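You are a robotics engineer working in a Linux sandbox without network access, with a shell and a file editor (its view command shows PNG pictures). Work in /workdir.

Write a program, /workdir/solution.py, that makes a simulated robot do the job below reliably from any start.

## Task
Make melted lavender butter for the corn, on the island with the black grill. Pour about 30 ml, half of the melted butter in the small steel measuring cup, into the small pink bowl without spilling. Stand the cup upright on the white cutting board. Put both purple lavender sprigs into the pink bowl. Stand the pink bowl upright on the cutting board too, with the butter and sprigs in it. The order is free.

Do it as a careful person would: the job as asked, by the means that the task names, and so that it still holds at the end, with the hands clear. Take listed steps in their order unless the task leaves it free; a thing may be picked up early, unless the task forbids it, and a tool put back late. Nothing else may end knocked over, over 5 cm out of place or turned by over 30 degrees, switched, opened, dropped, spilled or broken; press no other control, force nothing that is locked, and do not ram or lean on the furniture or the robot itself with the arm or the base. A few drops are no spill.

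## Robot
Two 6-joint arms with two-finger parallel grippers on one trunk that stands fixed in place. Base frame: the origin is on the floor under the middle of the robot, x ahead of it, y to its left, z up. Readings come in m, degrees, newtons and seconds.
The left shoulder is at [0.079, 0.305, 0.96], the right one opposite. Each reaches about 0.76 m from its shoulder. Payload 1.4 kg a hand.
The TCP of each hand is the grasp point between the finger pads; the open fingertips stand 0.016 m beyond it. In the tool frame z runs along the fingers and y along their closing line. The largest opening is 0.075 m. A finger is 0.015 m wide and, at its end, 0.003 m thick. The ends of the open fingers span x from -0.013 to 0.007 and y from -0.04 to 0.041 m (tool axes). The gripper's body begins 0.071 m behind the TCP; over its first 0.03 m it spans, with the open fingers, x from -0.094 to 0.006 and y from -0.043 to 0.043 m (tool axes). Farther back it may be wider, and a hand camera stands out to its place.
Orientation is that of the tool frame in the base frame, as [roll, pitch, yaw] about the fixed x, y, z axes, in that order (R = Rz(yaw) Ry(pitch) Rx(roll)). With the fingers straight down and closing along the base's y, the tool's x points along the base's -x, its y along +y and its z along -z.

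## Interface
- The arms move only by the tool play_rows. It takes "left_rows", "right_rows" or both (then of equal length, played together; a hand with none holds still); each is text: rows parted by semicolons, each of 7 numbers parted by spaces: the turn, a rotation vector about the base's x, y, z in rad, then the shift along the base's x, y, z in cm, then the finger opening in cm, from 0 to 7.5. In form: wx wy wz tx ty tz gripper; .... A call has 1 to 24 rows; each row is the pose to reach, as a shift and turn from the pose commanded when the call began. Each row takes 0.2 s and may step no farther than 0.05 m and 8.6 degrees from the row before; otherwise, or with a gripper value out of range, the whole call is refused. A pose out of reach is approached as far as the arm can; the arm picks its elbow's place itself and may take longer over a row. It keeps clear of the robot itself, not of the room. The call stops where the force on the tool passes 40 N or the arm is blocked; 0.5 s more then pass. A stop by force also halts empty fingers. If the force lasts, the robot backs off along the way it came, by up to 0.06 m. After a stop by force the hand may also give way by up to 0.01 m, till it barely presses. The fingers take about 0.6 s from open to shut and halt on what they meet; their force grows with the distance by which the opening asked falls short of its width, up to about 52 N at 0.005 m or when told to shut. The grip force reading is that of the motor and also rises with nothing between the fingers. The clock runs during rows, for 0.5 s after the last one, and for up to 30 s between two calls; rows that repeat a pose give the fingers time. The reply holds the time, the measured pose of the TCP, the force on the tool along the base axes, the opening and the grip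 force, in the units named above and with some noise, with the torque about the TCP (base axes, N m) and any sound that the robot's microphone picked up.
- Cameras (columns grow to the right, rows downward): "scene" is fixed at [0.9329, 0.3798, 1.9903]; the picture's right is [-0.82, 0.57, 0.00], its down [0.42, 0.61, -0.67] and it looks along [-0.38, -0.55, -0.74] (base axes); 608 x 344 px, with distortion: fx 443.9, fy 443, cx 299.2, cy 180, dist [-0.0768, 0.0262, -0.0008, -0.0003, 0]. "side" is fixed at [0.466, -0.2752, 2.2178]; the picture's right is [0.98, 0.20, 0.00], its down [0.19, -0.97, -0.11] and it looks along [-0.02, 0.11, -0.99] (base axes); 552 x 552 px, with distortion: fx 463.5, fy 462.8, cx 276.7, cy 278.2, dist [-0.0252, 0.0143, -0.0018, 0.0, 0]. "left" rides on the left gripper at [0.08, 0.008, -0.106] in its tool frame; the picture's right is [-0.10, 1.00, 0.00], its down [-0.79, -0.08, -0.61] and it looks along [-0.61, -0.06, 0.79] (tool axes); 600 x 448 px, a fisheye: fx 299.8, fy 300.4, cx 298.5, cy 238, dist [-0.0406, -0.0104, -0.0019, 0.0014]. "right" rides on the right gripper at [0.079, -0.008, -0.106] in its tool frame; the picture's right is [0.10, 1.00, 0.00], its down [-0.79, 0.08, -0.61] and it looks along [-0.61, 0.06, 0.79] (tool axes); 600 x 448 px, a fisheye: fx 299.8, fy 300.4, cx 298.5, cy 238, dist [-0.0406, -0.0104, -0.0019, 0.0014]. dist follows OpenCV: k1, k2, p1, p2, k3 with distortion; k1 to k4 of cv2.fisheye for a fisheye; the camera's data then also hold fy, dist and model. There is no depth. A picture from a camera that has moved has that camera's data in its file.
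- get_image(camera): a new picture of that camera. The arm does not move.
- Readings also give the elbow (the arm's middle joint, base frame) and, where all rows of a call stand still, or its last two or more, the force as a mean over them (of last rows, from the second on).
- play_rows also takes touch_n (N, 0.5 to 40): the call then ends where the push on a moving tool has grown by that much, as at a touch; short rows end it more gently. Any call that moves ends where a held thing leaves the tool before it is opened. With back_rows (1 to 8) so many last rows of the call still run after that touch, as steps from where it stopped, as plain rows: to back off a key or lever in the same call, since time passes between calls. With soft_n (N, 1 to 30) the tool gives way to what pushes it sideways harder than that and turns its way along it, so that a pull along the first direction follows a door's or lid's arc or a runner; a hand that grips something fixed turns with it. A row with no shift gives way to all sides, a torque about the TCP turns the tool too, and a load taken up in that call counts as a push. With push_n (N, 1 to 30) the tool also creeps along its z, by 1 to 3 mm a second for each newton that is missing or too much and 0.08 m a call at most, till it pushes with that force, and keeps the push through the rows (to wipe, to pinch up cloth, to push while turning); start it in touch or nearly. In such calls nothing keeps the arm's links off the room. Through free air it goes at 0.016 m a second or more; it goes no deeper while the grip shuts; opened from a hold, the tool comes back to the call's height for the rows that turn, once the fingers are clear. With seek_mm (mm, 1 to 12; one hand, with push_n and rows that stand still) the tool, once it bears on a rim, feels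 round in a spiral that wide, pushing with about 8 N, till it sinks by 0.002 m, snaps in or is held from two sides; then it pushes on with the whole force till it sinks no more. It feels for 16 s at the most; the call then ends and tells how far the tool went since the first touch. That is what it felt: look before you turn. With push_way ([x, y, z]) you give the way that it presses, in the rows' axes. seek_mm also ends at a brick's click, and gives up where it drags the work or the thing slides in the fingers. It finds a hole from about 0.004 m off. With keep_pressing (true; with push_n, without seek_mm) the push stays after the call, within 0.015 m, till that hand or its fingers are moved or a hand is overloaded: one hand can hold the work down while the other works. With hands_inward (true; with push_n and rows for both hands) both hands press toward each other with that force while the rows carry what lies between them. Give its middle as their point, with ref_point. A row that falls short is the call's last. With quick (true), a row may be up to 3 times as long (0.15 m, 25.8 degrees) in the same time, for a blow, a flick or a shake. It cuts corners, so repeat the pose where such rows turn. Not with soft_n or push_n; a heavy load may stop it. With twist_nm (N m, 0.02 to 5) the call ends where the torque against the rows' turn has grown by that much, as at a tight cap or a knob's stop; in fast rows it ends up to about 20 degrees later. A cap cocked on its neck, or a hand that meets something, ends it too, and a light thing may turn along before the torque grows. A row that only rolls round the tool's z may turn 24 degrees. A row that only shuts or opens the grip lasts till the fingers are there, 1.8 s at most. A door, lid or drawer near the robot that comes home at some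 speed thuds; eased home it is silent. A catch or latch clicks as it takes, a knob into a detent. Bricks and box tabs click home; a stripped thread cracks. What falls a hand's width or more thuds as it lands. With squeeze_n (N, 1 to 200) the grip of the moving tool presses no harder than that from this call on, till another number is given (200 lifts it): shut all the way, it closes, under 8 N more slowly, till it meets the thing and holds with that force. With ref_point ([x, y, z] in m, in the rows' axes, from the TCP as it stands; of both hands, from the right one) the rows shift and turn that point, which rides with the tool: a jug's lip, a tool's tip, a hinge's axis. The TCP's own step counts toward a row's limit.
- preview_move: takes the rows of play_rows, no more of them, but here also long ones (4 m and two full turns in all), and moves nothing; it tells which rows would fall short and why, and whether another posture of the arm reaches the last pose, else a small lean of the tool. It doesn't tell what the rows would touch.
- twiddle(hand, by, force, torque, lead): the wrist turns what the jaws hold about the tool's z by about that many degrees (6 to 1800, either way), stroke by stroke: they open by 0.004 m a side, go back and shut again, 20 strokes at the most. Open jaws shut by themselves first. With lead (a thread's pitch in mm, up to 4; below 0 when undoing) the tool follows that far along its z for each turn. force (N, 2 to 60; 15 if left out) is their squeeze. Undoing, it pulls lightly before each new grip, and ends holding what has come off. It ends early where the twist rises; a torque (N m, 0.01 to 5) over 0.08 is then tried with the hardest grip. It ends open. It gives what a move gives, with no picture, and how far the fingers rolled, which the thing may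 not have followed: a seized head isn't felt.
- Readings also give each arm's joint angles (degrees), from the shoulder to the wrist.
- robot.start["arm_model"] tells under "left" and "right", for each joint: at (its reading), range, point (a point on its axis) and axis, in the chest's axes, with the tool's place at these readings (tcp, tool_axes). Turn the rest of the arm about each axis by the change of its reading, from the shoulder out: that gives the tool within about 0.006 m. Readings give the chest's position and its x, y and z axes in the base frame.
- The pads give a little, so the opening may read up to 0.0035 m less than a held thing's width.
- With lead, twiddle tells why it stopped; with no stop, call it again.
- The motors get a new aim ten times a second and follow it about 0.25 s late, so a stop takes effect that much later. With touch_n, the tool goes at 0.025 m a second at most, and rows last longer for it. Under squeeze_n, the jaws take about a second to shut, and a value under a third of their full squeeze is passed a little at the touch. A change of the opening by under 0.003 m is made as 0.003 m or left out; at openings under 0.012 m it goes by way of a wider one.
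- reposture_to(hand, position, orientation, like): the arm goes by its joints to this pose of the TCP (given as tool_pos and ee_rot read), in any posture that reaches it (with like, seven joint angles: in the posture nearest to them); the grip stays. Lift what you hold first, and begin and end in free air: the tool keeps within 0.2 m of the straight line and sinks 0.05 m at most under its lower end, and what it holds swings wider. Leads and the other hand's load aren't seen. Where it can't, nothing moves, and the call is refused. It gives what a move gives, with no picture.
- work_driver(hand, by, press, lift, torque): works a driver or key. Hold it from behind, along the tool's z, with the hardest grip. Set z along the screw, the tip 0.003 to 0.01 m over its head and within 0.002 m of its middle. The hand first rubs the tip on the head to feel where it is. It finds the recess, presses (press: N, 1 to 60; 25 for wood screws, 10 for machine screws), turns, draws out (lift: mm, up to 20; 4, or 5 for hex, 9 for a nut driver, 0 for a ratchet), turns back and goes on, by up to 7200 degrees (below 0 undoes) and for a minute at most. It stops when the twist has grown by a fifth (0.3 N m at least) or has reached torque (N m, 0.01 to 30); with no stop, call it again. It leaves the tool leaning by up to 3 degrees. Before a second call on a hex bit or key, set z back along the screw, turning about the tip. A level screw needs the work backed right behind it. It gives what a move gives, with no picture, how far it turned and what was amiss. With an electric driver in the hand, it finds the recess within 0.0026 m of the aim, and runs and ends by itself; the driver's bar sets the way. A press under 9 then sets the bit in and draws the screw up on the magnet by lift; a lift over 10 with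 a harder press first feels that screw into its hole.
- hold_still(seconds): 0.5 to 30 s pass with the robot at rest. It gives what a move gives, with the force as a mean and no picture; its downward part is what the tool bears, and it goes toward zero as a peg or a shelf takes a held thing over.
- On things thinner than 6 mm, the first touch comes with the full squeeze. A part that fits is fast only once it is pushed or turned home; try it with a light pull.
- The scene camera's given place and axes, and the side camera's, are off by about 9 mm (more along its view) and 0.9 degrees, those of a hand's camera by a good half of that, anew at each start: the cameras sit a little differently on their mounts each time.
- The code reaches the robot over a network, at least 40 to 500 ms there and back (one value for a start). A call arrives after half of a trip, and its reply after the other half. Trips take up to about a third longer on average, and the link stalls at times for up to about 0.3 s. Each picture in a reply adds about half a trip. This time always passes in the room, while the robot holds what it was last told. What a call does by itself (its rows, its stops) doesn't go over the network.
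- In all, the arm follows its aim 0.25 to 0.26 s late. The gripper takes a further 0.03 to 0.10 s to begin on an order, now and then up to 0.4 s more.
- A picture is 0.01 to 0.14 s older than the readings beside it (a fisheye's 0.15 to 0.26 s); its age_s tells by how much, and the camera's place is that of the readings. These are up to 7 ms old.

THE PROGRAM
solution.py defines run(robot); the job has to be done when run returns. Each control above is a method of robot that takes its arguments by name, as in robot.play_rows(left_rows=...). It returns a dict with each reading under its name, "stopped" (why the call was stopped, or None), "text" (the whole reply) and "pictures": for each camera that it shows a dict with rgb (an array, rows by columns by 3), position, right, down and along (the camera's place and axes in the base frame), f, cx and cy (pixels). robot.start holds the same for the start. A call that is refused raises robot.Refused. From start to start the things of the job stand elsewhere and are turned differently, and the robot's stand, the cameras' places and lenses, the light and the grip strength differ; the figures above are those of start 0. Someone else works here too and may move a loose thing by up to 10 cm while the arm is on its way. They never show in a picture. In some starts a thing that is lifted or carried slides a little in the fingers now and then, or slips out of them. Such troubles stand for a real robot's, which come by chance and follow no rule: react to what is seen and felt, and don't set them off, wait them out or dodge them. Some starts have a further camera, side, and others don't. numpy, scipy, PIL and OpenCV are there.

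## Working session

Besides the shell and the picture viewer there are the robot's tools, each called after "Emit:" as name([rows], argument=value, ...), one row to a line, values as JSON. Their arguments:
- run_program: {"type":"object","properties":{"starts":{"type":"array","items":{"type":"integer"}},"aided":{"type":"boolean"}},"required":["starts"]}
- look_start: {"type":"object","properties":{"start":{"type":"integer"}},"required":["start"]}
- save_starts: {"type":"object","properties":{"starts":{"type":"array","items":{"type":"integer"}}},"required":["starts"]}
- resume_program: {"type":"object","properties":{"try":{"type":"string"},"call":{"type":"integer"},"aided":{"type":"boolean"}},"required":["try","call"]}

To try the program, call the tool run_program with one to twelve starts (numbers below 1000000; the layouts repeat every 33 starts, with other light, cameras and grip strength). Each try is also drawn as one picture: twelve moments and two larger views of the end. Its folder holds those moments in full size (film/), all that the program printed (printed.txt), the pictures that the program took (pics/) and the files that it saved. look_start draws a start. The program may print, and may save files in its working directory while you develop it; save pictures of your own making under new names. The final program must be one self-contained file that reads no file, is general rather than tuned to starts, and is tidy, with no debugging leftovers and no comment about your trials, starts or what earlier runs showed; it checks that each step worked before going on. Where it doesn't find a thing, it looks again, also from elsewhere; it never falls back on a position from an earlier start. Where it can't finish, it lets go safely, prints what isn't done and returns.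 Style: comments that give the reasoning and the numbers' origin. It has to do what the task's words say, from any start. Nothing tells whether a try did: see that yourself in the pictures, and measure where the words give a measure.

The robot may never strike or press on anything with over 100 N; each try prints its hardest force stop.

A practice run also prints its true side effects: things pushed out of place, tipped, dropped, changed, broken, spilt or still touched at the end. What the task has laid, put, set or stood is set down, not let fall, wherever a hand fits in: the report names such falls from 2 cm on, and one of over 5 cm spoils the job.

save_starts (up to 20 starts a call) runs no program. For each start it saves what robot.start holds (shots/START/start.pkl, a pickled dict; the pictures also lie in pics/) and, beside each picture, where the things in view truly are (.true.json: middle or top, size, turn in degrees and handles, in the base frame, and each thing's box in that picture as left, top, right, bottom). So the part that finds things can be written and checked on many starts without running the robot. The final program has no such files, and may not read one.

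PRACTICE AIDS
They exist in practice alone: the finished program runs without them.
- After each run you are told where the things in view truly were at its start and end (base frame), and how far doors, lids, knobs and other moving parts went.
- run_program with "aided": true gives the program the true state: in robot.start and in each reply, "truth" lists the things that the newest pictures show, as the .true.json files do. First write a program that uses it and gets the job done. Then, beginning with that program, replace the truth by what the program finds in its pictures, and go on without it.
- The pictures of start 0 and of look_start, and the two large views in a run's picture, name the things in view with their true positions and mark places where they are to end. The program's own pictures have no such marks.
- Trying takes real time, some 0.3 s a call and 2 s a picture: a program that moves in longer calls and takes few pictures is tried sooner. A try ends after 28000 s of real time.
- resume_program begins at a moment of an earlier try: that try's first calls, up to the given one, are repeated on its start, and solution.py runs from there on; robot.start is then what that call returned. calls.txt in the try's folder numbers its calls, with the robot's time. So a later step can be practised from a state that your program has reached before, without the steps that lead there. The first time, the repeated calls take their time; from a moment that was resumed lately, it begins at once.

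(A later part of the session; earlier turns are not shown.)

Emit:
run_program(starts=[436,441,442,443,444,445,446,447,448,449,450,451])

```text
start 436: the program ran to its end; ended at 437 s after 248 calls; force stops 0; side effects: spilled 10 ml or g; something was spilt; picture: runs/063_start436/film.png
truly, at the start (base frame, m): measuring cup middle [0.468, 0.447, 0.946], turned 163.0 degrees; small bowl middle [0.472, 0.735, 0.957], turned -87.0 degrees; cutting board top [0.716, 0.498, 0.924], turned 90.0 degrees; lavender sprig middle [0.327, 0.795, 0.924], turned -180.0 degrees; pink bowl top [0.472, 0.735, 0.927], turned -87.0 degrees; lavender sprig middle [0.316, 0.715, 0.924], turned 84.0 degrees; teaspoon middle [0.325, 0.567, 0.928], turned -83.0 degrees; jar cap middle [0.525, 0.291, 1.032], turned 117.0 degrees; lavender jar middle [0.525, 0.291, 0.976], turned 117.0 degrees; dish towel middle [0.449, 0.196, 0.938], its own corners [[0.524, 0.233, 0.934], [0.523, 0.162, 0.927], [0.542, 0.163, 0.939], [0.554, 0.21, 0.926]], 20% lying open
truly, at the end (base frame, m): measuring cup middle [0.632, 0.385, 0.95], turned 133.0 degrees; small bowl middle [0.654, 0.499, 0.961], turned -131.0 degrees; cutting board top [0.716, 0.498, 0.924], turned 90.0 degrees; lavender sprig middle [0.645, 0.489, 0.97], turned 99.0 degrees; pink bowl top [0.654, 0.499, 0.931], turned -131.0 degrees; lavender sprig middle [0.653, 0.498, 0.963], turned 22.0 degrees; jar cap middle [0.525, 0.291, 1.032], turned 117.0 degrees; cutting board middle [0.716, 0.498, 0.922], turned 89.0 degrees; lavender jar middle [0.525, 0.291, 0.976], turned 117.0 degrees; large mug middle [0.626, 0.14, 0.982], turned -54.0 degrees; dish towel middle [0.449, 0.196, 0.938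], its own corners [[0.524, 0.233, 0.934], [0.523, 0.162, 0.927], [0.542, 0.163, 0.939], [0.554, 0.21, 0.926]], 20% lying open; teaspoon middle [0.325, 0.567, 0.928], turned -83.0 degrees; rubber spatula middle [1.021, 0.45, 0.924], turned -180.0 degrees
truly, parts that move: left island drawer slides from 0 (shut) to 370 (open) mm: 0 at the start, 0 to 0 on the way, 0 at the end
Could not pour the butter yet: the arm was stopped: stopped in row 10 (left hand): the held thing left the tool; the commanded pose is now the measured one.

start 441: the program ran to its end; ended at 482 s after 244 calls; force stops 0; side effects: none; picture: runs/063_start441/film.png
truly, at the start (base frame, m): measuring cup middle [0.461, -0.462, 0.946], turned 33.0 degrees; small bowl middle [0.484, -0.292, 0.957], turned 90.0 degrees; cutting board top [0.716, -0.502, 0.924], turned 90.0 degrees; lavender sprig middle [0.326, -0.223, 0.924], turned 158.0 degrees; pink bowl top [0.484, -0.292, 0.927], turned 90.0 degrees; lavender sprig middle [0.344, -0.28, 0.924], turned -21.0 degrees; teaspoon middle [0.325, -0.433, 0.928], turned -83.0 degrees; electric grill cord middle [0.449, 0.434, 0.93]; corn cob middle [0.428, -0.002, 1.077], turned -90.0 degrees; electric grill plug middle [0.4, 0.633, 1.015], turned 0.0 degrees; corn cob middle [0.504, 0.026, 1.076], turned 90.0 degrees; chicken thigh middle [0.603, 0.118, 1.066]; grill plate middle [0.542, 0.028, 1.048], turned 90.0 degrees; tongs middle [0.647, 0.335, 0.935], turned -170.0 degrees; jar cap middle [0.525, -0.709, 1.032], turned 117.0 degrees; electric grill middle [0.542, 0.028, 0.98], turned 90.0 degrees
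truly, at the end (base frame, m): measuring cup middle [0.666, -0.524, 0.95], turned 54.0 degrees; small bowl middle [0.66, -0.322, 0.961], turned 60.0 degrees; cutting board top [0.716, -0.502, 0.924], turned 90.0 degrees; lavender sprig middle [0.661, -0.324, 0.964], turned 109.0 degrees; pink bowl top [0.66, -0.322, 0.931], turned 60.0 degrees; lavender sprig middle [0.659, -0.309, 0.968], turned -50.0 degrees; electric grill cord middle [0.449, 0.434, 0.93]; cutting board middle [0.716, -0.502, 0.922], turned 89.0 degrees; chicken thigh middle [0.652, -0.059, 1.065]; chicken drumstick middle [0.579, -0.054, 1.066]; corn cob middle [0.428, -0.002, 1.077], turned -90.0 degrees; electric grill plug middle [0.4, 0.633, 1.015], turned 0.0 degrees; corn cob middle [0.504, 0.026, 1.076], turned 90.0 degrees; chicken thigh middle [0.603, 0.118, 1.066]; grill plate middle [0.542, 0.028, 1.048], turned 90.0 degrees; tongs middle [0.647, 0.335, 0.935], turned -170.0 degrees

start 442: the program ran to its end; ended at 513 s after 256 calls; force stops 0; side effects: none; picture: runs/063_start442/film.png
truly, at the start (base frame, m): measuring cup middle [0.423, -0.491, 0.946], turned -85.0 degrees; small bowl middle [0.483, -0.215, 0.957], turned 87.0 degrees; cutting board top [0.716, -0.402, 0.924], turned 90.0 degrees; lavender sprig middle [0.361, -0.088, 0.924], turned 171.0 degrees; pink bowl top [0.483, -0.215, 0.927], turned 87.0 degrees; lavender sprig middle [0.382, -0.203, 0.924], turned 84.0 degrees; teaspoon middle [0.325, -0.333, 0.928], turned -83.0 degrees; electric grill cord middle [0.449, 0.534, 0.93]; corn cob middle [0.428, 0.098, 1.077], turned -90.0 degrees; jar cap middle [0.525, -0.609, 1.032], turned 117.0 degrees; lavender jar middle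 [0.525, -0.609, 0.976], turned 117.0 degrees; dish towel middle [0.449, -0.704, 0.938], its own corners [[0.524, -0.667, 0.934], [0.523, -0.738, 0.927], [0.542, -0.737, 0.939], [0.554, -0.69, 0.926]], 20% lying open; corn cob middle [0.504, 0.126, 1.076], turned 90.0 degrees; chicken thigh middle [0.603, 0.218, 1.066]; grill plate middle [0.542, 0.128, 1.048], turned 90.0 degrees; electric grill plug middle [0.4, 0.733, 1.015], turned 0.0 degrees
truly, at the end (base frame, m): measuring cup middle [0.689, -0.242, 0.95], turned -35.0 degrees; small bowl middle [0.655, -0.364, 0.961], turned 58.0 degrees; cutting board top [0.716, -0.402, 0.924], turned 90.0 degrees; lavender sprig middle [0.665, -0.353, 0.965], turned -149.0 degrees; pink bowl top [0.655, -0.364, 0.931], turned 58.0 degrees; lavender sprig middle [0.649, -0.381, 0.966], turned 51.0 degrees; cutting board middle [0.716, -0.402, 0.922], turned 89.0 degrees; electric grill cord middle [0.449, 0.534, 0.93]; corn cob middle [0.428, 0.098, 1.077], turned -90.0 degrees; jar cap middle [0.525, -0.609, 1.032], turned 117.0 degrees; teaspoon middle [0.325, -0.333, 0.928], turned -83.0 degrees; lavender jar middle [0.525, -0.609, 0.976], turned 117.0 degrees; corn cob middle [0.504, 0.126, 1.076], turned 90.0 degrees; chicken drumstick middle [0.579, 0.046, 1.066]; chicken thigh middle [0.652, 0.041, 1.065]; chicken thigh middle [0.603, 0.218, 1.066]

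start 443: the program ran to its end; ended at 363 s after 202 calls; force stops 0; side effects: none; picture: runs/063_start443/film.png
truly, at the start (base frame, m): measuring cup middle [0.475, -0.422, 0.946], turned -122.0 degrees; small bowl middle [0.476, -0.157, 0.957], turned -90.0 degrees; cutting board top [0.716, -0.402, 0.924], turned 90.0 degrees; lavender sprig middle [0.327, -0.228, 0.924], turned 14.0 degrees; pink bowl top [0.476, -0.157, 0.927], turned -90.0 degrees; lavender sprig middle [0.331, -0.184, 0.924], turned 1.0 degrees; teaspoon middle [0.325, -0.333, 0.928], turned -83.0 degrees; electric grill cord middle [0.449, 0.534, 0.93]; corn cob middle [0.428, 0.098, 1.077], turned -90.0 degrees; jar cap middle [0.525, -0.609, 1.032], turned 117.0 degrees; lavender jar middle [0.525, -0.609, 0.976], turned 117.0 degrees; corn cob middle [0.504, 0.126, 1.076], turned 90.0 degrees; dish towel middle [0.449, -0.704, 0.938], its own corners [[0.524, -0.667, 0.934], [0.523, -0.738, 0.927], [0.542, -0.737, 0.939], [0.554, -0.69, 0.926]], 20% lying open; chicken thigh middle [0.603, 0.218, 1.066]; grill plate middle [0.542, 0.128, 1.048], turned 90.0 degrees; electric grill plug middle [0.4, 0.733, 1.015], turned 0.0 degrees
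truly, at the end (base frame, m): measuring cup middle [0.649, -0.475, 0.95], turned -82.0 degrees; small bowl middle [0.652, -0.245, 0.961], turned -99.0 degrees; cutting board top [0.716, -0.402, 0.924], turned 90.0 degrees; lavender sprig middle [0.654, -0.24, 0.965], turned -33.0 degrees; pink bowl top [0.652, -0.245, 0.931], turned -99.0 degrees; lavender sprig middle [0.666, -0.246, 0.974], turned 116.0 degrees; electric grill cord middle [0.449, 0.534, 0.93]; cutting board middle [0.716, -0.402, 0.922], turned 89.0 degrees; chicken thigh middle [0.652, 0.041, 1.065]; chicken drumstick middle [0.579, 0.046, 1.066]; corn cob middle [0.428, 0.098, 1.077], turned -90.0 degrees; corn cob middle [0.504, 0.126, 1.076], turned 90.0 degrees; chicken thigh middle [0.603, 0.218, 1.066]; grill plate middle [0.542, 0.128, 1.048], turned 90.0 degrees; electric grill plug middle [0.4, 0.733, 1.015], turned 0.0 degrees; electric grill middle [0.542, 0.128, 0.98], turned 90.0 degrees

start 444: the program ran to its end; ended at 417 s after 202 calls; force stops 0; side effects: none; picture: runs/063_start444/film.png
truly, at the start (base frame, m): measuring cup middle [0.421, -0.478, 0.946], turned 87.0 degrees; small bowl middle [0.484, -0.292, 0.957], turned 90.0 degrees; cutting board top [0.716, -0.502, 0.924], turned 90.0 degrees; lavender sprig middle [0.324, -0.209, 0.924], turned 17.0 degrees; pink bowl top [0.484, -0.292, 0.927], turned 90.0 degrees; lavender sprig middle [0.363, -0.26, 0.924], turned -180.0 degrees; teaspoon middle [0.325, -0.433, 0.928], turned -83.0 degrees; electric grill cord middle [0.449, 0.434, 0.93]; corn cob middle [0.428, -0.002, 1.077], turned -90.0 degrees; electric grill plug middle [0.4, 0.633, 1.015], turned 0.0 degrees; corn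 cob middle [0.504, 0.026, 1.076], turned 90.0 degrees; chicken thigh middle [0.603, 0.118, 1.066]; grill plate middle [0.542, 0.028, 1.048], turned 90.0 degrees; tongs middle [0.647, 0.335, 0.935], turned -170.0 degrees; electric grill middle [0.542, 0.028, 0.98], turned 90.0 degrees; jar cap middle [0.525, -0.709, 1.032], turned 117.0 degrees
truly, at the end (base frame, m): measuring cup middle [0.663, -0.533, 0.95], turned 40.0 degrees; small bowl middle [0.657, -0.322, 0.961], turned 94.0 degrees; cutting board top [0.716, -0.502, 0.924], turned 90.0 degrees; lavender sprig middle [0.654, -0.317, 0.962], turned 21.0 degrees; pink bowl top [0.657, -0.322, 0.931], turned 94.0 degrees; lavender sprig middle [0.659, -0.325, 0.964], turned -159.0 degrees; chicken drumstick middle [0.579, -0.054, 1.066]; chicken thigh middle [0.652, -0.059, 1.065]; electric grill cord middle [0.449, 0.434, 0.93]; corn cob middle [0.504, 0.026, 1.076], turned 90.0 degrees; grill plate middle [0.542, 0.028, 1.048], turned 90.0 degrees; chicken drumstick middle [0.659, 0.052, 1.066]; electric grill middle [0.542, 0.028, 0.98], turned 90.0 degrees; corn cob middle [0.428, -0.002, 1.077], turned -90.0 degrees; cutting board middle [0.716, -0.502, 0.922], turned 89.0 degrees; electric grill plug middle [0.4, 0.633, 1.015], turned 0.0 degrees

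start 445: the program ran to its end; ended at 405 s after 246 calls; force stops 0; side effects: none; picture: runs/063_start445/film.png
truly, at the start (base frame, m): measuring cup middle [0.467, -0.573, 0.946], turned 5.0 degrees; small bowl middle [0.484, -0.392, 0.957], turned 90.0 degrees; cutting board top [0.716, -0.602, 0.924], turned 90.0 degrees; lavender sprig middle [0.327, -0.305, 0.924], turned -180.0 degrees; pink bowl top [0.484, -0.392, 0.927], turned 90.0 degrees; lavender sprig middle [0.435, -0.283, 0.924], turned 179.0 degrees; teaspoon middle [0.325, -0.533, 0.928], turned -83.0 degrees; electric grill cord middle [0.449, 0.334, 0.93]; electric grill plug middle [0.4, 0.533, 1.015], turned 0.0 degrees; oil ramekin middle [0.55, 0.5, 0.943], turned 90.0 degrees; tongs middle [0.647, 0.235, 0.935], turned -170.0 degrees; corn cob middle [0.428, -0.102, 1.077], turned -90.0 degrees; chicken thigh middle [0.603, 0.018, 1.066]; corn cob middle [0.504, -0.074, 1.076], turned 90.0 degrees; grill plate middle [0.542, -0.072, 1.048], turned 90.0 degrees
truly, at the end (base frame, m): measuring cup middle [0.672, -0.586, 0.95], turned -15.0 degrees; small bowl middle [0.655, -0.423, 0.961], turned 44.0 degrees; cutting board top [0.716, -0.602, 0.924], turned 90.0 degrees; lavender sprig middle [0.658, -0.422, 0.964], turned 103.0 degrees; pink bowl top [0.655, -0.423, 0.931], turned 44.0 degrees; lavender sprig middle [0.657, -0.443, 0.969], turned 151.0 degrees; electric grill cord middle [0.449, 0.334, 0.93]; electric grill plug middle [0.4, 0.533, 1.015], turned 0.0 degrees; cutting board middle [0.716, -0.602, 0.922], turned 89.0 degrees; chicken drumstick middle [0.579, -0.154, 1.066]; chicken thigh middle [0.652, -0.159, 1.065]; teaspoon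 middle [0.325, -0.533, 0.928], turned -83.0 degrees; oil ramekin middle [0.55, 0.5, 0.943], turned 90.0 degrees; jar cap middle [0.525, -0.809, 1.032], turned 117.0 degrees; tongs middle [0.647, 0.235, 0.935], turned -170.0 degrees; lavender jar middle [0.525, -0.809, 0.976], turned 117.0 degrees

start 446: the program ran to its end; ended at 393 s after 196 calls; force stops 0; side effects: lavender sprig broken; picture: runs/063_start446/film.png
truly, at the start (base frame, m): measuring cup middle [0.459, -0.428, 0.946], turned 36.0 degrees; small bowl middle [0.484, -0.242, 0.957], turned 90.0 degrees; cutting board top [0.716, -0.452, 0.924], turned 90.0 degrees; lavender sprig middle [0.319, -0.183, 0.924], turned 43.0 degrees; pink bowl top [0.484, -0.242, 0.927], turned 90.0 degrees; lavender sprig middle [0.34, -0.254, 0.924], turned 180.0 degrees; teaspoon middle [0.325, -0.383, 0.928], turned -83.0 degrees; electric grill cord middle [0.449, 0.484, 0.93]; corn cob middle [0.428, 0.048, 1.077], turned -90.0 degrees; corn cob middle [0.504, 0.076, 1.076], turned 90.0 degrees; grill plate middle [0.542, 0.078, 1.048], turned 90.0 degrees; chicken thigh middle [0.603, 0.168, 1.066]; electric grill middle [0.542, 0.078, 0.98], turned 90.0 degrees; jar cap middle [0.525, -0.659, 1.032], turned 117.0 degrees; lavender jar middle [0.525, -0.659, 0.976], turned 117.0 degrees; tongs middle [0.647, 0.385, 0.935], turned -170.0 degrees
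truly, at the end (base frame, m): measuring cup middle [0.671, -0.248, 0.95], turned 31.0 degrees; small bowl middle [0.651, -0.424, 0.961], turned 78.0 degrees; cutting board top [0.716, -0.452, 0.924], turned 90.0 degrees; lavender sprig middle [0.651, -0.424, 0.964], turned 36.0 degrees; pink bowl top [0.651, -0.424, 0.931], turned 78.0 degrees; lavender sprig middle [0.662, -0.423, 0.965], turned -142.0 degrees; cutting board middle [0.716, -0.452, 0.922], turned 89.0 degrees; electric grill cord middle [0.449, 0.484, 0.93]; corn cob middle [0.428, 0.048, 1.077], turned -90.0 degrees; corn cob middle [0.504, 0.076, 1.076], turned 90.0 degrees; teaspoon middle [0.325, -0.383, 0.928], turned -83.0 degrees; grill plate middle [0.542, 0.078, 1.048], turned 90.0 degrees; chicken thigh middle [0.603, 0.168, 1.066]; chicken drumstick middle [0.579, -0.004, 1.066]; chicken thigh middle [0.652, -0.009, 1.065]; electric grill middle [0.542, 0.078, 0.98], turned 90.0 degrees

start 447: the program ran to its end; ended at 551 s after 266 calls; force stops 0; side effects: lavender sprig was let fall 2 cm into its place; picture: runs/063_start447/film.png
truly, at the start (base frame, m): measuring cup middle [0.452, 0.533, 0.946], turned 85.0 degrees; small bowl middle [0.484, 0.708, 0.957], turned 90.0 degrees; cutting board top [0.716, 0.498, 0.924], turned 90.0 degrees; lavender sprig middle [0.341, 0.683, 0.924], turned 161.0 degrees; pink bowl top [0.484, 0.708, 0.927], turned 90.0 degrees; lavender sprig middle [0.347, 0.773, 0.924], turned 130.0 degrees; teaspoon middle [0.325, 0.567, 0.928], turned -83.0 degrees; jar cap middle [0.525, 0.291, 1.032], turned 117.0 degrees; lavender jar middle [0.525, 0.291, 0.976], turned 117.0 degrees; dish towel middle [0.449, 0.196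, 0.938], its own corners [[0.524, 0.233, 0.934], [0.523, 0.162, 0.927], [0.542, 0.163, 0.939], [0.554, 0.21, 0.926]], 20% lying open
truly, at the end (base frame, m): measuring cup middle [0.641, 0.602, 0.95], turned 96.0 degrees; small bowl middle [0.682, 0.412, 0.961], turned 71.0 degrees; cutting board top [0.716, 0.498, 0.924], turned 90.0 degrees; lavender sprig middle [0.687, 0.409, 0.964], turned 175.0 degrees; pink bowl top [0.682, 0.412, 0.931], turned 71.0 degrees; lavender sprig middle [0.671, 0.406, 0.966], turned -6.0 degrees; jar cap middle [0.525, 0.291, 1.032], turned 117.0 degrees; lavender jar middle [0.525, 0.291, 0.976], turned 117.0 degrees; large mug middle [0.626, 0.14, 0.982], turned -54.0 degrees; cutting board middle [0.716, 0.498, 0.922], turned 89.0 degrees; dish towel middle [0.449, 0.196, 0.938], its own corners [[0.524, 0.233, 0.934], [0.523, 0.162, 0.927], [0.542, 0.163, 0.939], [0.554, 0.21, 0.926]], 20% lying open; rubber spatula middle [1.021, 0.45, 0.924], turned -180.0 degrees; left island drawer middle [0.936, 0.39, 0.776], slid to 0.0 (shut 0.0, open 0.37); teaspoon middle [0.325, 0.567, 0.928], turned -83.0 degrees
truly, parts that move: left island drawer slides from 0 (shut) to 370 (open) mm: 0 at the start, 0 to 0 on the way, 0 at the end
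Could not pour the butter yet: the cup has slid in the fingers.

start 448: the program ran to its end; ended at 436 s after 224 calls; force stops 0; side effects: none; picture: runs/063_start448/film.png
truly, at the start (base frame, m): measuring cup middle [0.454, -0.366, 0.946], turned 147.0 degrees; small bowl middle [0.486, -0.159, 0.957], turned -89.0 degrees; cutting board top [0.716, -0.402, 0.924], turned 90.0 degrees; lavender sprig middle [0.337, -0.095, 0.924], turned -8.0 degrees; pink bowl top [0.486, -0.159, 0.927], turned -89.0 degrees; lavender sprig middle [0.349, -0.189, 0.924], turned -41.0 degrees; teaspoon middle [0.325, -0.333, 0.928], turned -83.0 degrees; electric grill cord middle [0.449, 0.534, 0.93]; corn cob middle [0.428, 0.098, 1.077], turned -90.0 degrees; jar cap middle [0.525, -0.609, 1.032], turned 117.0 degrees; lavender jar middle [0.525, -0.609, 0.976], turned 117.0 degrees; dish towel middle [0.449, -0.704, 0.938], its own corners [[0.524, -0.667, 0.934], [0.523, -0.738, 0.927], [0.542, -0.737, 0.939], [0.554, -0.69, 0.926]], 20% lying open; corn cob middle [0.504, 0.126, 1.076], turned 90.0 degrees; chicken thigh middle [0.603, 0.218, 1.066]; grill plate middle [0.542, 0.128, 1.048], turned 90.0 degrees; electric grill plug middle [0.4, 0.733, 1.015], turned 0.0 degrees
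truly, at the end (base frame, m): measuring cup middle [0.649, -0.486, 0.95], turned 116.0 degrees; small bowl middle [0.653, -0.276, 0.961], turned -132.0 degrees; cutting board top [0.716, -0.402, 0.924], turned 90.0 degrees; lavender sprig middle [0.653, -0.275, 0.963], turned -54.0 degrees; pink bowl top [0.653, -0.276, 0.931], turned -132.0 degrees; lavender sprig middle [0.642, -0.271, 0.965], turned -71.0 degrees; electric grill cord middle [0.449, 0.534, 0.93]; chicken drumstick middle [0.579, 0.046, 1.066]; chicken thigh middle [0.652, 0.041, 1.065]; cutting board middle [0.716, -0.402, 0.922], turned 89.0 degrees; corn cob middle [0.428, 0.098, 1.077], turned -90.0 degrees; corn cob middle [0.504, 0.126, 1.076], turned 90.0 degrees; teaspoon middle [0.325, -0.333, 0.928], turned -83.0 degrees; chicken thigh middle [0.603, 0.218, 1.066]; grill plate middle [0.542, 0.128, 1.048], turned 90.0 degrees; electric grill plug middle [0.4, 0.733, 1.015], turned 0.0 degrees
Could not pour the butter yet: the cup has slid in the fingers.

start 449: the program ran to its end; ended at 388 s after 205 calls; force stops 0; side effects: none; picture: runs/063_start449/film.png
truly, at the start (base frame, m): measuring cup middle [0.433, 0.499, 0.946], turned -79.0 degrees; small bowl middle [0.484, 0.708, 0.957], turned 90.0 degrees; cutting board top [0.716, 0.498, 0.924], turned 90.0 degrees; lavender sprig middle [0.356, 0.817, 0.924], turned -171.0 degrees; pink bowl top [0.484, 0.708, 0.927], turned 90.0 degrees; lavender sprig middle [0.342, 0.731, 0.924], turned -20.0 degrees; teaspoon middle [0.325, 0.567, 0.928], turned -83.0 degrees; jar cap middle [0.525, 0.291, 1.032], turned 117.0 degrees; lavender jar middle [0.525, 0.291, 0.976], turned 117.0 degrees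; dish towel middle [0.449, 0.196, 0.938], its own corners [[0.524, 0.233, 0.934], [0.523, 0.162, 0.927], [0.542, 0.163, 0.939], [0.554, 0.21, 0.926]], 20% lying open
truly, at the end (base frame, m): measuring cup middle [0.654, 0.34, 0.95], turned 176.0 degrees; small bowl middle [0.651, 0.47, 0.961], turned 57.0 degrees; cutting board top [0.716, 0.498, 0.924], turned 90.0 degrees; lavender sprig middle [0.653, 0.48, 0.964], turned -159.0 degrees; pink bowl top [0.651, 0.47, 0.931], turned 57.0 degrees; lavender sprig middle [0.659, 0.469, 0.965], turned -22.0 degrees; jar cap middle [0.525, 0.291, 1.032], turned 117.0 degrees; lavender jar middle [0.525, 0.291, 0.976], turned 117.0 degrees; cutting board middle [0.716, 0.498, 0.922], turned 89.0 degrees; large mug middle [0.626, 0.14, 0.982], turned -54.0 degrees; dish towel middle [0.449, 0.196, 0.938], its own corners [[0.524, 0.233, 0.934], [0.523, 0.162, 0.927], [0.542, 0.163, 0.939], [0.554, 0.21, 0.926]], 20% lying open; rubber spatula middle [1.021, 0.45, 0.924], turned -180.0 degrees; teaspoon middle [0.325, 0.567, 0.928], turned -83.0 degrees; left island drawer middle [0.936, 0.39, 0.776], slid to 0.0 (shut 0.0, open 0.37)
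truly, parts that move: left island drawer slides from 0 (shut) to 370 (open) mm: 0 at the start, 0 to 0 on the way, 0 at the end

start 450: the program ran to its end; ended at 365 s after 209 calls; force stops 0; side effects: none; picture: runs/063_start450/film.png
truly, at the start (base frame, m): measuring cup middle [0.464, -0.463, 0.946], turned -163.0 degrees; small bowl middle [0.487, -0.149, 0.957], turned -177.0 degrees; cutting board top [0.716, -0.402, 0.924], turned 90.0 degrees; lavender sprig middle [0.331, -0.136, 0.924], turned -20.0 degrees; pink bowl top [0.487, -0.149, 0.927], turned -177.0 degrees; lavender sprig middle [0.394, -0.206, 0.924], turned 94.0 degrees; teaspoon middle [0.325, -0.333, 0.928], turned -83.0 degrees; electric grill cord middle [0.449, 0.534, 0.93]; corn cob middle [0.428, 0.098, 1.077], turned -90.0 degrees; jar cap middle [0.525, -0.609, 1.032], turned 117.0 degrees; lavender jar middle [0.525, -0.609, 0.976], turned 117.0 degrees; dish towel middle [0.449, -0.704, 0.938], its own corners [[0.524, -0.667, 0.934], [0.523, -0.738, 0.927], [0.542, -0.737, 0.939], [0.554, -0.69, 0.926]], 20% lying open; corn cob middle [0.504, 0.126, 1.076], turned 90.0 degrees; chicken thigh middle [0.603, 0.218, 1.066]; grill plate middle [0.542, 0.128, 1.048], turned 90.0 degrees; electric grill plug middle [0.4, 0.733, 1.015], turned 0.0 degrees
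truly, at the end (base frame, m): measuring cup middle [0.642, -0.502, 0.95], turned -117.0 degrees; small bowl middle [0.65, -0.291, 0.961], turned 157.0 degrees; cutting board top [0.716, -0.402, 0.924], turned 90.0 degrees; lavender sprig middle [0.653, -0.301, 0.963], turned -47.0 degrees; pink bowl top [0.65, -0.291, 0.931], turned 157.0 degrees; lavender sprig middle [0.667, -0.3, 0.965], turned 126.0 degrees; cutting board middle [0.716, -0.402, 0.922], turned 89.0 degrees; chicken drumstick middle [0.579, 0.046, 1.066]; chicken thigh middle [0.652, 0.041, 1.065]; teaspoon middle [0.325, -0.333, 0.928], turned -83.0 degrees; jar cap middle [0.525, -0.609, 1.032], turned 117.0 degrees; lavender jar middle [0.525, -0.609, 0.976], turned 117.0 degrees; electric grill plug middle [0.4, 0.733, 1.015], turned 0.0 degrees; electric grill cord middle [0.449, 0.534, 0.93]; corn cob middle [0.504, 0.126, 1.076], turned 90.0 degrees; grill plate middle [0.542, 0.128, 1.048], turned 90.0 degrees

start 451: the program ran to its end; ended at 387 s after 233 calls; force stops 0; side effects: none; picture: runs/063_start451/film.png
truly, at the start (base frame, m): measuring cup middle [0.461, -0.446, 0.946], turned 134.0 degrees; small bowl middle [0.484, -0.242, 0.957], turned 90.0 degrees; cutting board top [0.716, -0.452, 0.924], turned 90.0 degrees; lavender sprig middle [0.345, -0.171, 0.924], turned -163.0 degrees; pink bowl top [0.484, -0.242, 0.927], turned 90.0 degrees; lavender sprig middle [0.344, -0.257, 0.924], turned -153.0 degrees; teaspoon middle [0.325, -0.383, 0.928], turned -83.0 degrees; electric grill cord middle [0.449, 0.484, 0.93]; corn cob middle [0.428, 0.048, 1.077], turned -90.0 degrees; corn cob middle [0.504, 0.076, 1.076], turned 90.0 degrees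; grill plate middle [0.542, 0.078, 1.048], turned 90.0 degrees; chicken thigh middle [0.603, 0.168, 1.066]; electric grill middle [0.542, 0.078, 0.98], turned 90.0 degrees; jar cap middle [0.525, -0.659, 1.032], turned 117.0 degrees; lavender jar middle [0.525, -0.659, 0.976], turned 117.0 degrees; dish towel middle [0.449, -0.754, 0.938], its own corners [[0.524, -0.717, 0.934], [0.523, -0.788, 0.927], [0.542, -0.787, 0.939], [0.554, -0.74, 0.926]], 20% lying open
truly, at the end (base frame, m): measuring cup middle [0.649, -0.47, 0.95], turned 96.0 degrees; small bowl middle [0.66, -0.262, 0.961], turned 71.0 degrees; cutting board top [0.716, -0.452, 0.924], turned 90.0 degrees; lavender sprig middle [0.659, -0.272, 0.973], turned 109.0 degrees; pink bowl top [0.66, -0.262, 0.931], turned 71.0 degrees; lavender sprig middle [0.663, -0.27, 0.966], turned -178.0 degrees; chicken drumstick middle [0.579, -0.004, 1.066]; chicken thigh middle [0.652, -0.009, 1.065]; electric grill cord middle [0.449, 0.484, 0.93]; corn cob middle [0.428, 0.048, 1.077], turned -90.0 degrees; corn cob middle [0.504, 0.076, 1.076], turned 90.0 degrees; grill plate middle [0.542, 0.078, 1.048], turned 90.0 degrees; electric grill middle [0.542, 0.078, 0.98], turned 90.0 degrees; chicken drumstick middle [0.659, 0.102, 1.066]; cutting board middle [0.716, -0.452, 0.922], turned 89.0 degrees; chicken thigh middle [0.603, 0.168, 1.066]
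Could not pour the butter yet: the arm was stopped: stopped in row 14 (right hand): the held thing left the tool; the commanded pose is now the measured one.
```

```bash
cd /workdir; for r in runs/063_*; do echo -n "${r#runs/063_start}: "; grep -E "\] (force|width|tight)|along skew" $r/log.txt | sed -E 's/.*\] force ([0-9.]+) width ([0-9.]+)/F\1:\2/; s/.*\] width /w/; s/.*\] tight /t/; s/.*lean (\[.*\]).*/\1/' | tr -s ' ' | tr '\n' ' '; echo; done; for s in 436 447 448 451; do echo "== $s"; grep -n -B9 -A6 TROUBLE runs/063_start$s/log.txt | cut -c1-170; done
```

```text
436: F49.6:0.0071 F49.6:0.0075 [ 5. 0. 40. -0.] w0.0066 t0.0066 [-0. 0. -0. 25.] [0. 0.07 0. ] [ 17. 15. -20. 4.] w0.0061 t0.0061 F49.6:0.0066 
441: F59.5:0.0073 [-7. 0. 10. -0.] w0.0056 t0.0053 [ 7. 0. 20. -0.] w0.0053 t0.0049 F60.5:0.0063 
442: F53.5:0.0054 [19. 0. 40. -4.] [ -4. 0. -20. -0.] w0.0051 t0.005 [ 25. 0. 32. -35.] [0.0169 0.0363 0. ] [19. 0. 40. -4.] w0.0065 t0.006 F54.3:0.0053 
443: F50.0:0.0054 [ 7. 0. 10. -0.] w0.0061 t0.0061 [ 7. 0. 20. -0.] w0.0065 t0.0065 F49.9:0.0068 
444: F50.3:0.0077 [ 5. 0. 40. -0.] w0.0062 t0.0059 [-5. 0. 40. -0.] w0.0062 t0.0057 F49.7:0.0051 
445: F58.4:0.007 [-7. 0. 10. -4.] w0.0055 t0.0053 [ 25. 0. 34. -30.] [0.0169 0.0363 0. ] [19. 0. 40. -4.] [19. 0. 40. -4.] w0.004 t0.0043 F57.9:0.005 
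446: F60.3:0.0055 [ 7. 0. 20. -0.] w0.0035 t0.0031 [-7. 0. 20. -0.] w0.0057 t0.0055 F60.7:0.0066 
447: F60.1:0.008 F60.3:0.0063 [-5. 0. 40. -4.] w0.0055 t0.0053 [ 7. 0. 9. 25.] [-0.0296 0.0634 0. ] [ 6. 0. 30. -0.] w0.0025 t0.0023 F60.3:0.0067 
448: F53.9:0.0063 F53.8:0.0072 [-7. 0. 40. -0.] w0.0063 t0.006 [ 0. 0. -0. -0.] w0.0054 t0.0051 F54.0:0.0051 
449: F54.4:0.007 [ 5. 0. 40. -8.] w0.0056 t0.0053 [19. 0. 40. -8.] w0.0046 t0.0043 F53.9:0.0051 
450: F58.0:0.0066 [ 7. 0. 10. -0.] w0.0054 t0.005 [ 8. 0. -20. -0.] w0.004 t0.0036 F57.8:0.0062 
451: F58.2:0.007 F57.9:0.0062 [-7. 0. 20. -0.] w0.0056 t0.0053 [-5. 0. 40. -0.] w0.0058 t0.0055 F58.0:0.0065 
== 436
3-[83s cpu 41 v11] STEP pour
4-[114s cpu 42 v12] hover cup [ 0.0037  0.001  -0.0031] 0.0
5-[118s cpu 42 v13] low look cup True [0. 0. 0.] 0.0
6-[118s cpu 42 v13] grasp -60.0 0.0093
7-[121s cpu 42 v13] at grasp [ 0.0002  0.0008 -0.    ]
8-[123s cpu 43 v13] force 49.6 width 0.0071
9-[126s cpu 43 v13] miss [-0.0063 -0.0023 -0.019 ] 3.4891 []
10-[127s cpu 43 v13] lifted [-0.007  -0.0067  1.      0.0004  0.0004  0.0284] 0.007
11-[131s cpu 43 v13] pour 0.0061 105 -60
12:[135s cpu 44 v13] TROUBLE the arm was stopped: stopped in row 10 (left hand): the held thing left the tool; the commanded pose is now the measured one
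13-[145s cpu 46 v15] STEP pour
14-[149s cpu 47 v16] hover cup [-0.0002  0.0019  0.0009] 0.0
15-[152s cpu 48 v17] low look cup True [0. 0. 0.] 0.0
16-[152s cpu 48 v17] grasp -45.0 0.0071
17-[159s cpu 48 v17] at grasp [0.0012 0.0005 0.0011]
18-[161s cpu 48 v17] force 49.6 width 0.0075
== 447
2-[89s cpu 41 v11] world [ 0.704   0.5001 -1.    ] [0.542  1.0341 2.    ] [array([0.512 , 0.2841, 0.04  , 1.05  ]), array([0.632 , 0.1481, 0.065 , 1.05  ])] {'bowl': (arr
3-[89s cpu 41 v11] STEP pour
4-[121s cpu 42 v12] hover cup [-0.0009  0.     -0.0003] 2.0
5-[125s cpu 43 v13] low look cup True [0. 0. 0.] 0.0
6-[125s cpu 43 v13] grasp 45.0 0.0093
7-[135s cpu 43 v13] at grasp [0.0025 0.0011 0.0001]
8-[137s cpu 43 v13] force 60.1 width 0.008
9-[140s cpu 43 v13] miss [-0.004  -0.0034 -0.0158] 2.9543 []
10-[142s cpu 43 v13] lifted [ 0.0061  0.002   1.     -0.0002 -0.0012  0.0309] 0.0023
11:[142s cpu 43 v13] TROUBLE the cup has slid in the fingers
12-[146s cpu 43 v13] miss [0.0038 0.0019 0.0134] 2.9616 []
13-[147s cpu 43 v13] miss [0.0037 0.0016 0.0116] 2.6374 []
14-[149s cpu 43 v13] stood [-0.0221  0.0332  0.9992  0.0034 -0.0054  0.0205] 0.0023
15-[153s cpu 43 v13] miss [-0.0053 -0.005  -0.0234] 0.6189 []
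16-[167s cpu 44 v15] STEP pour
17-[173s cpu 46 v16] hover cup [ 0.0002  0.005  -0.0053] 7.8593
== 448
2-[91s cpu 41 v11] world [ 0.716  -0.4026 -1.    ] [0.548  0.1374 4.    ] [array([ 0.524 , -0.6106,  0.04  ,  1.05  ]), array([ 0.62  , -0.7546,  0.065 ,  1.05  ])] {'bow
3-[91s cpu 41 v11] STEP pour
4-[126s cpu 43 v12] hover cup [ 0.0005 -0.0019  0.002 ] 0.0
5-[130s cpu 43 v13] low look cup True [0. 0. 0.] 0.0
6-[130s cpu 43 v13] grasp -60.0 0.0093
7-[134s cpu 43 v13] at grasp [-0.     -0.0004 -0.0001]
8-[136s cpu 43 v13] force 53.9 width 0.0063
9-[139s cpu 43 v13] miss [-0.0059  0.0015 -0.0157] 2.6894 []
10-[140s cpu 43 v13] lifted [-0.0066 -0.0062  1.      0.0012 -0.0001  0.0287] 0.0018
11:[140s cpu 43 v13] TROUBLE the cup has slid in the fingers
12-[147s cpu 43 v13] stood [ 0.0251  0.009   0.9996 -0.0051 -0.0016  0.0179] 0.0018
13-[151s cpu 43 v13] miss [ 0.      0.0003 -0.0149] 1.3765 []
14-[162s cpu 45 v15] STEP pour
15-[168s cpu 47 v16] hover cup [-0.0015 -0.0008  0.0016] 2.0
16-[172s cpu 48 v17] low look cup True [0. 0. 0.] 0.0
17-[172s cpu 48 v17] grasp 105.0 0.0093
== 451
2-[66s cpu 40 v11] world [ 0.732  -0.4474 -1.    ] [0.564  0.0866 2.    ] [array([ 0.54  , -0.6554,  0.04  ,  1.05  ]), array([ 0.652 , -0.8234,  0.065 ,  1.05  ])] {'bow
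3-[66s cpu 40 v11] STEP pour
4-[97s cpu 42 v12] hover cup [ 0.0024 -0.0021  0.0021] 0.0
5-[100s cpu 42 v13] low look cup True [0. 0. 0.] 0.0
6-[100s cpu 42 v13] grasp 120.0 0.0093
7-[104s cpu 42 v13] at grasp [-0.0006 -0.0005 -0.0002]
8-[105s cpu 42 v13] force 58.2 width 0.007
9-[108s cpu 42 v13] miss [-0.0064  0.0004 -0.0169] 2.8196 []
10-[109s cpu 42 v13] lifted [-0.0082  0.0054  1.     -0.0006 -0.0002  0.029 ] 0.0066
11:[113s cpu 42 v13] TROUBLE the arm was stopped: stopped in row 14 (right hand): the held thing left the tool; the commanded pose is now the measured one
12-[134s cpu 46 v18] STEP pour
13-[140s cpu 48 v19] hover cup [ 0.0033 -0.004   0.0008] 2.0
14-[143s cpu 48 v20] low look cup True [0. 0. 0.] 0.0
15-[143s cpu 48 v20] grasp 135.0 0.0093
16-[146s cpu 48 v20] at grasp [-0.0007  0.0013  0.0003]
17-[148s cpu 48 v20] force 57.9 width 0.0062
```

```bash
cd /workdir; cat > solution.py <<'EOF'
def run(robot):
    def show(tag):
        r=robot.get_image(camera='side' if 0 else 'right'); t=[{k:v for k,v in t.items() if k not in('box','name')} for t in r['truth'] if 'sprig' in t['name'] and t['centre'][0]<0.44]
        print(tag,t)
    def go(o,s,n=3,dz=0):
        r=robot.play_rows(right_rows='; '.join(f'0 0 0 0 0 {dz*(k+1)/n} {o}' for k in range(n)),squeeze_n=s); print(o,s,r['right_width'],r['right_gripper_force'],r['stopped'])
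    show('before'); go(0,6); show('held'); go(2,200); show('open'); go(2,200,3,5); show('up')
EOF
```

```text
(no output)
```

Emit:
resume_program(try="044_start440", call=165, aided=true)

```text
start 440: the program ran to its end; ended at 309 s after 7 calls; force stops 0; side effects: lavender sprig broken; picture: runs/064_start440/film.png
truly, at the start (base frame, m): measuring cup middle [0.474, -0.272, 0.946], turned -104.0 degrees; small bowl middle [0.482, -0.064, 0.957], turned -90.0 degrees; cutting board top [0.716, -0.302, 0.924], turned 90.0 degrees; lavender sprig middle [0.328, -0.052, 0.924], turned 55.0 degrees; pink bowl top [0.482, -0.064, 0.927], turned -90.0 degrees; lavender sprig middle [0.393, -0.162, 0.924], turned -91.0 degrees; dish towel middle [0.449, -0.604, 0.938], its own corners [[0.524, -0.567, 0.934], [0.523, -0.638, 0.927], [0.542, -0.637, 0.939], [0.554, -0.59, 0.926]], 20% lying open; teaspoon middle [0.325, -0.233, 0.928], turned -83.0 degrees; jar cap middle [0.525, -0.509, 1.032], turned 117.0 degrees; electric grill cord middle [0.449, 0.634, 0.93]; lavender jar middle [0.525, -0.509, 0.976], turned 117.0 degrees; corn cob middle [0.428, 0.198, 1.077], turned -90.0 degrees; corn cob middle [0.504, 0.226, 1.076], turned 90.0 degrees; grill plate middle [0.542, 0.228, 1.048], turned 90.0 degrees; chicken thigh middle [0.603, 0.318, 1.066]; electric grill plug middle [0.4, 0.833, 1.015], turned 0.0 degrees
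truly, at the end (base frame, m): measuring cup middle [0.658, -0.432, 0.95], turned -68.0 degrees; small bowl middle [0.482, -0.064, 0.957], turned -90.0 degrees; cutting board top [0.716, -0.302, 0.924], turned 90.0 degrees; lavender sprig middle [0.481, -0.066, 0.96], turned 43.0 degrees; pink bowl top [0.482, -0.064, 0.927], turned -90.0 degrees; lavender sprig middle [0.385, -0.161, 0.922], turned -95.0 degrees; teaspoon middle [0.325, -0.233, 0.928], turned -83.0 degrees; electric grill cord middle [0.449, 0.634, 0.93]; corn cob middle [0.428, 0.198, 1.077], turned -90.0 degrees; cutting board middle [0.716, -0.302, 0.922], turned 89.0 degrees; chicken drumstick middle [0.579, 0.146, 1.066]; corn cob middle [0.504, 0.226, 1.076], turned 90.0 degrees; lavender jar middle [0.525, -0.509, 0.976], turned 117.0 degrees; jar cap middle [0.525, -0.509, 1.032], turned 117.0 degrees; grill plate middle [0.542, 0.228, 1.048], turned 90.0 degrees; chicken thigh middle [0.603, 0.318, 1.066]
before [{'centre': [0.393, -0.162, 0.924], 'size': [0.114, 0.008, 0.009], 'yaw': -91.0, 'tilt': 0, 'foot_top_z': [0.92, 0.929]}]
0 6 0.0029 22.1 None
held [{'centre': [0.391, -0.161, 0.924], 'size': [0.114, 0.008, 0.009], 'yaw': -93.0, 'tilt': 0, 'foot_top_z': [0.92, 0.929]}]
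2 200 0.0195 0.1 None
open [{'centre': [0.385, -0.161, 0.922], 'size': [0.114, 0.008, 0.009], 'yaw': -95.0, 'tilt': 90, 'foot_top_z': [0.918, 0.926]}]
2 200 0.0196 0.1 None
up [{'centre': [0.385, -0.161, 0.922], 'size': [0.114, 0.008, 0.009], 'yaw': -95.0, 'tilt': 90, 'foot_top_z': [0.918, 0.926]}]
```

```bash
cd /workdir; ls; wc -l src/*.py; cat dev/build.py; ls runs | tail -20
```

```text
dev
pics
runs
shots
solution.py
src
start0
   216 src/p1_geometry.py
    95 src/p2_world.py
   238 src/p3_arm.py
   158 src/p4a_view.py
   350 src/p4b_find.py
   137 src/p4c_eye.py
   261 src/p5_plans.py
   822 src/p6_job.py
  2277 total
"""python3 dev/build.py [final]: joins src/ into solution.py; the practice build keeps the debug lines."""
import glob,sys,re
text=''.join(open(f).read() for f in sorted(glob.glob('/workdir/src/p*.py')))
if 'final' in sys.argv:
    text=''.join(l for l in text.splitlines(True) if not l.lstrip().startswith('debug('))
else:
    text+='''

import time as _time, pickle as _pickle
np.set_printoptions(precision=4,suppress=True,linewidth=250,legacy='1.25')
_T=[0,_time.process_time()]; _V=[]
def debug(*a): print(f'[{_T[0]:.0f}s cpu {_time.process_time()-_T[1]:.0f} v{len(_V)}]',*[round(float(x),4) if isinstance(x,float) else x for x in a],file=open('log.txt','a'))
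_note=Arm.note
def _n(self,reply): _note(self,reply); _T[0]=reply['t']
Arm.note=_n
_look=Eye.look
def _l(self):
    v=_look(self); c=copy.copy(v); c.image=v.image.astype(np.uint8); d=dict(c.__dict__,width=self.arm.width,tool=self.arm.pose,load=None if self.arm.load is None else self.arm.load.pose,at=dict(self.arm.world.at),sprigs=list(self.arm.world.sprigs),board=self.arm.world.board,grill=self.arm.world.grill,mount=self.mount,offsets=self.arm.offsets,side=self.arm.side,posts=self.arm.world.posts)
    d['image']=cv2.imencode('.png',c.image)[1]; d['clear']=np.packbits(v.clear); _pickle.dump(d,open(f'my_v{len(_V):03d}.pkl','wb')); _V.append(0); return v
Eye.look=_l
'''
open('/workdir/solution.py','w').write(text)
056_start440
057_start440
058_start440
059_start440
060_start440
061_start440
062_start440
063_start436
063_start441
063_start442
063_start443
063_start444
063_start445
063_start446
063_start447
063_start448
063_start449
063_start450
063_start451
064_start440
```

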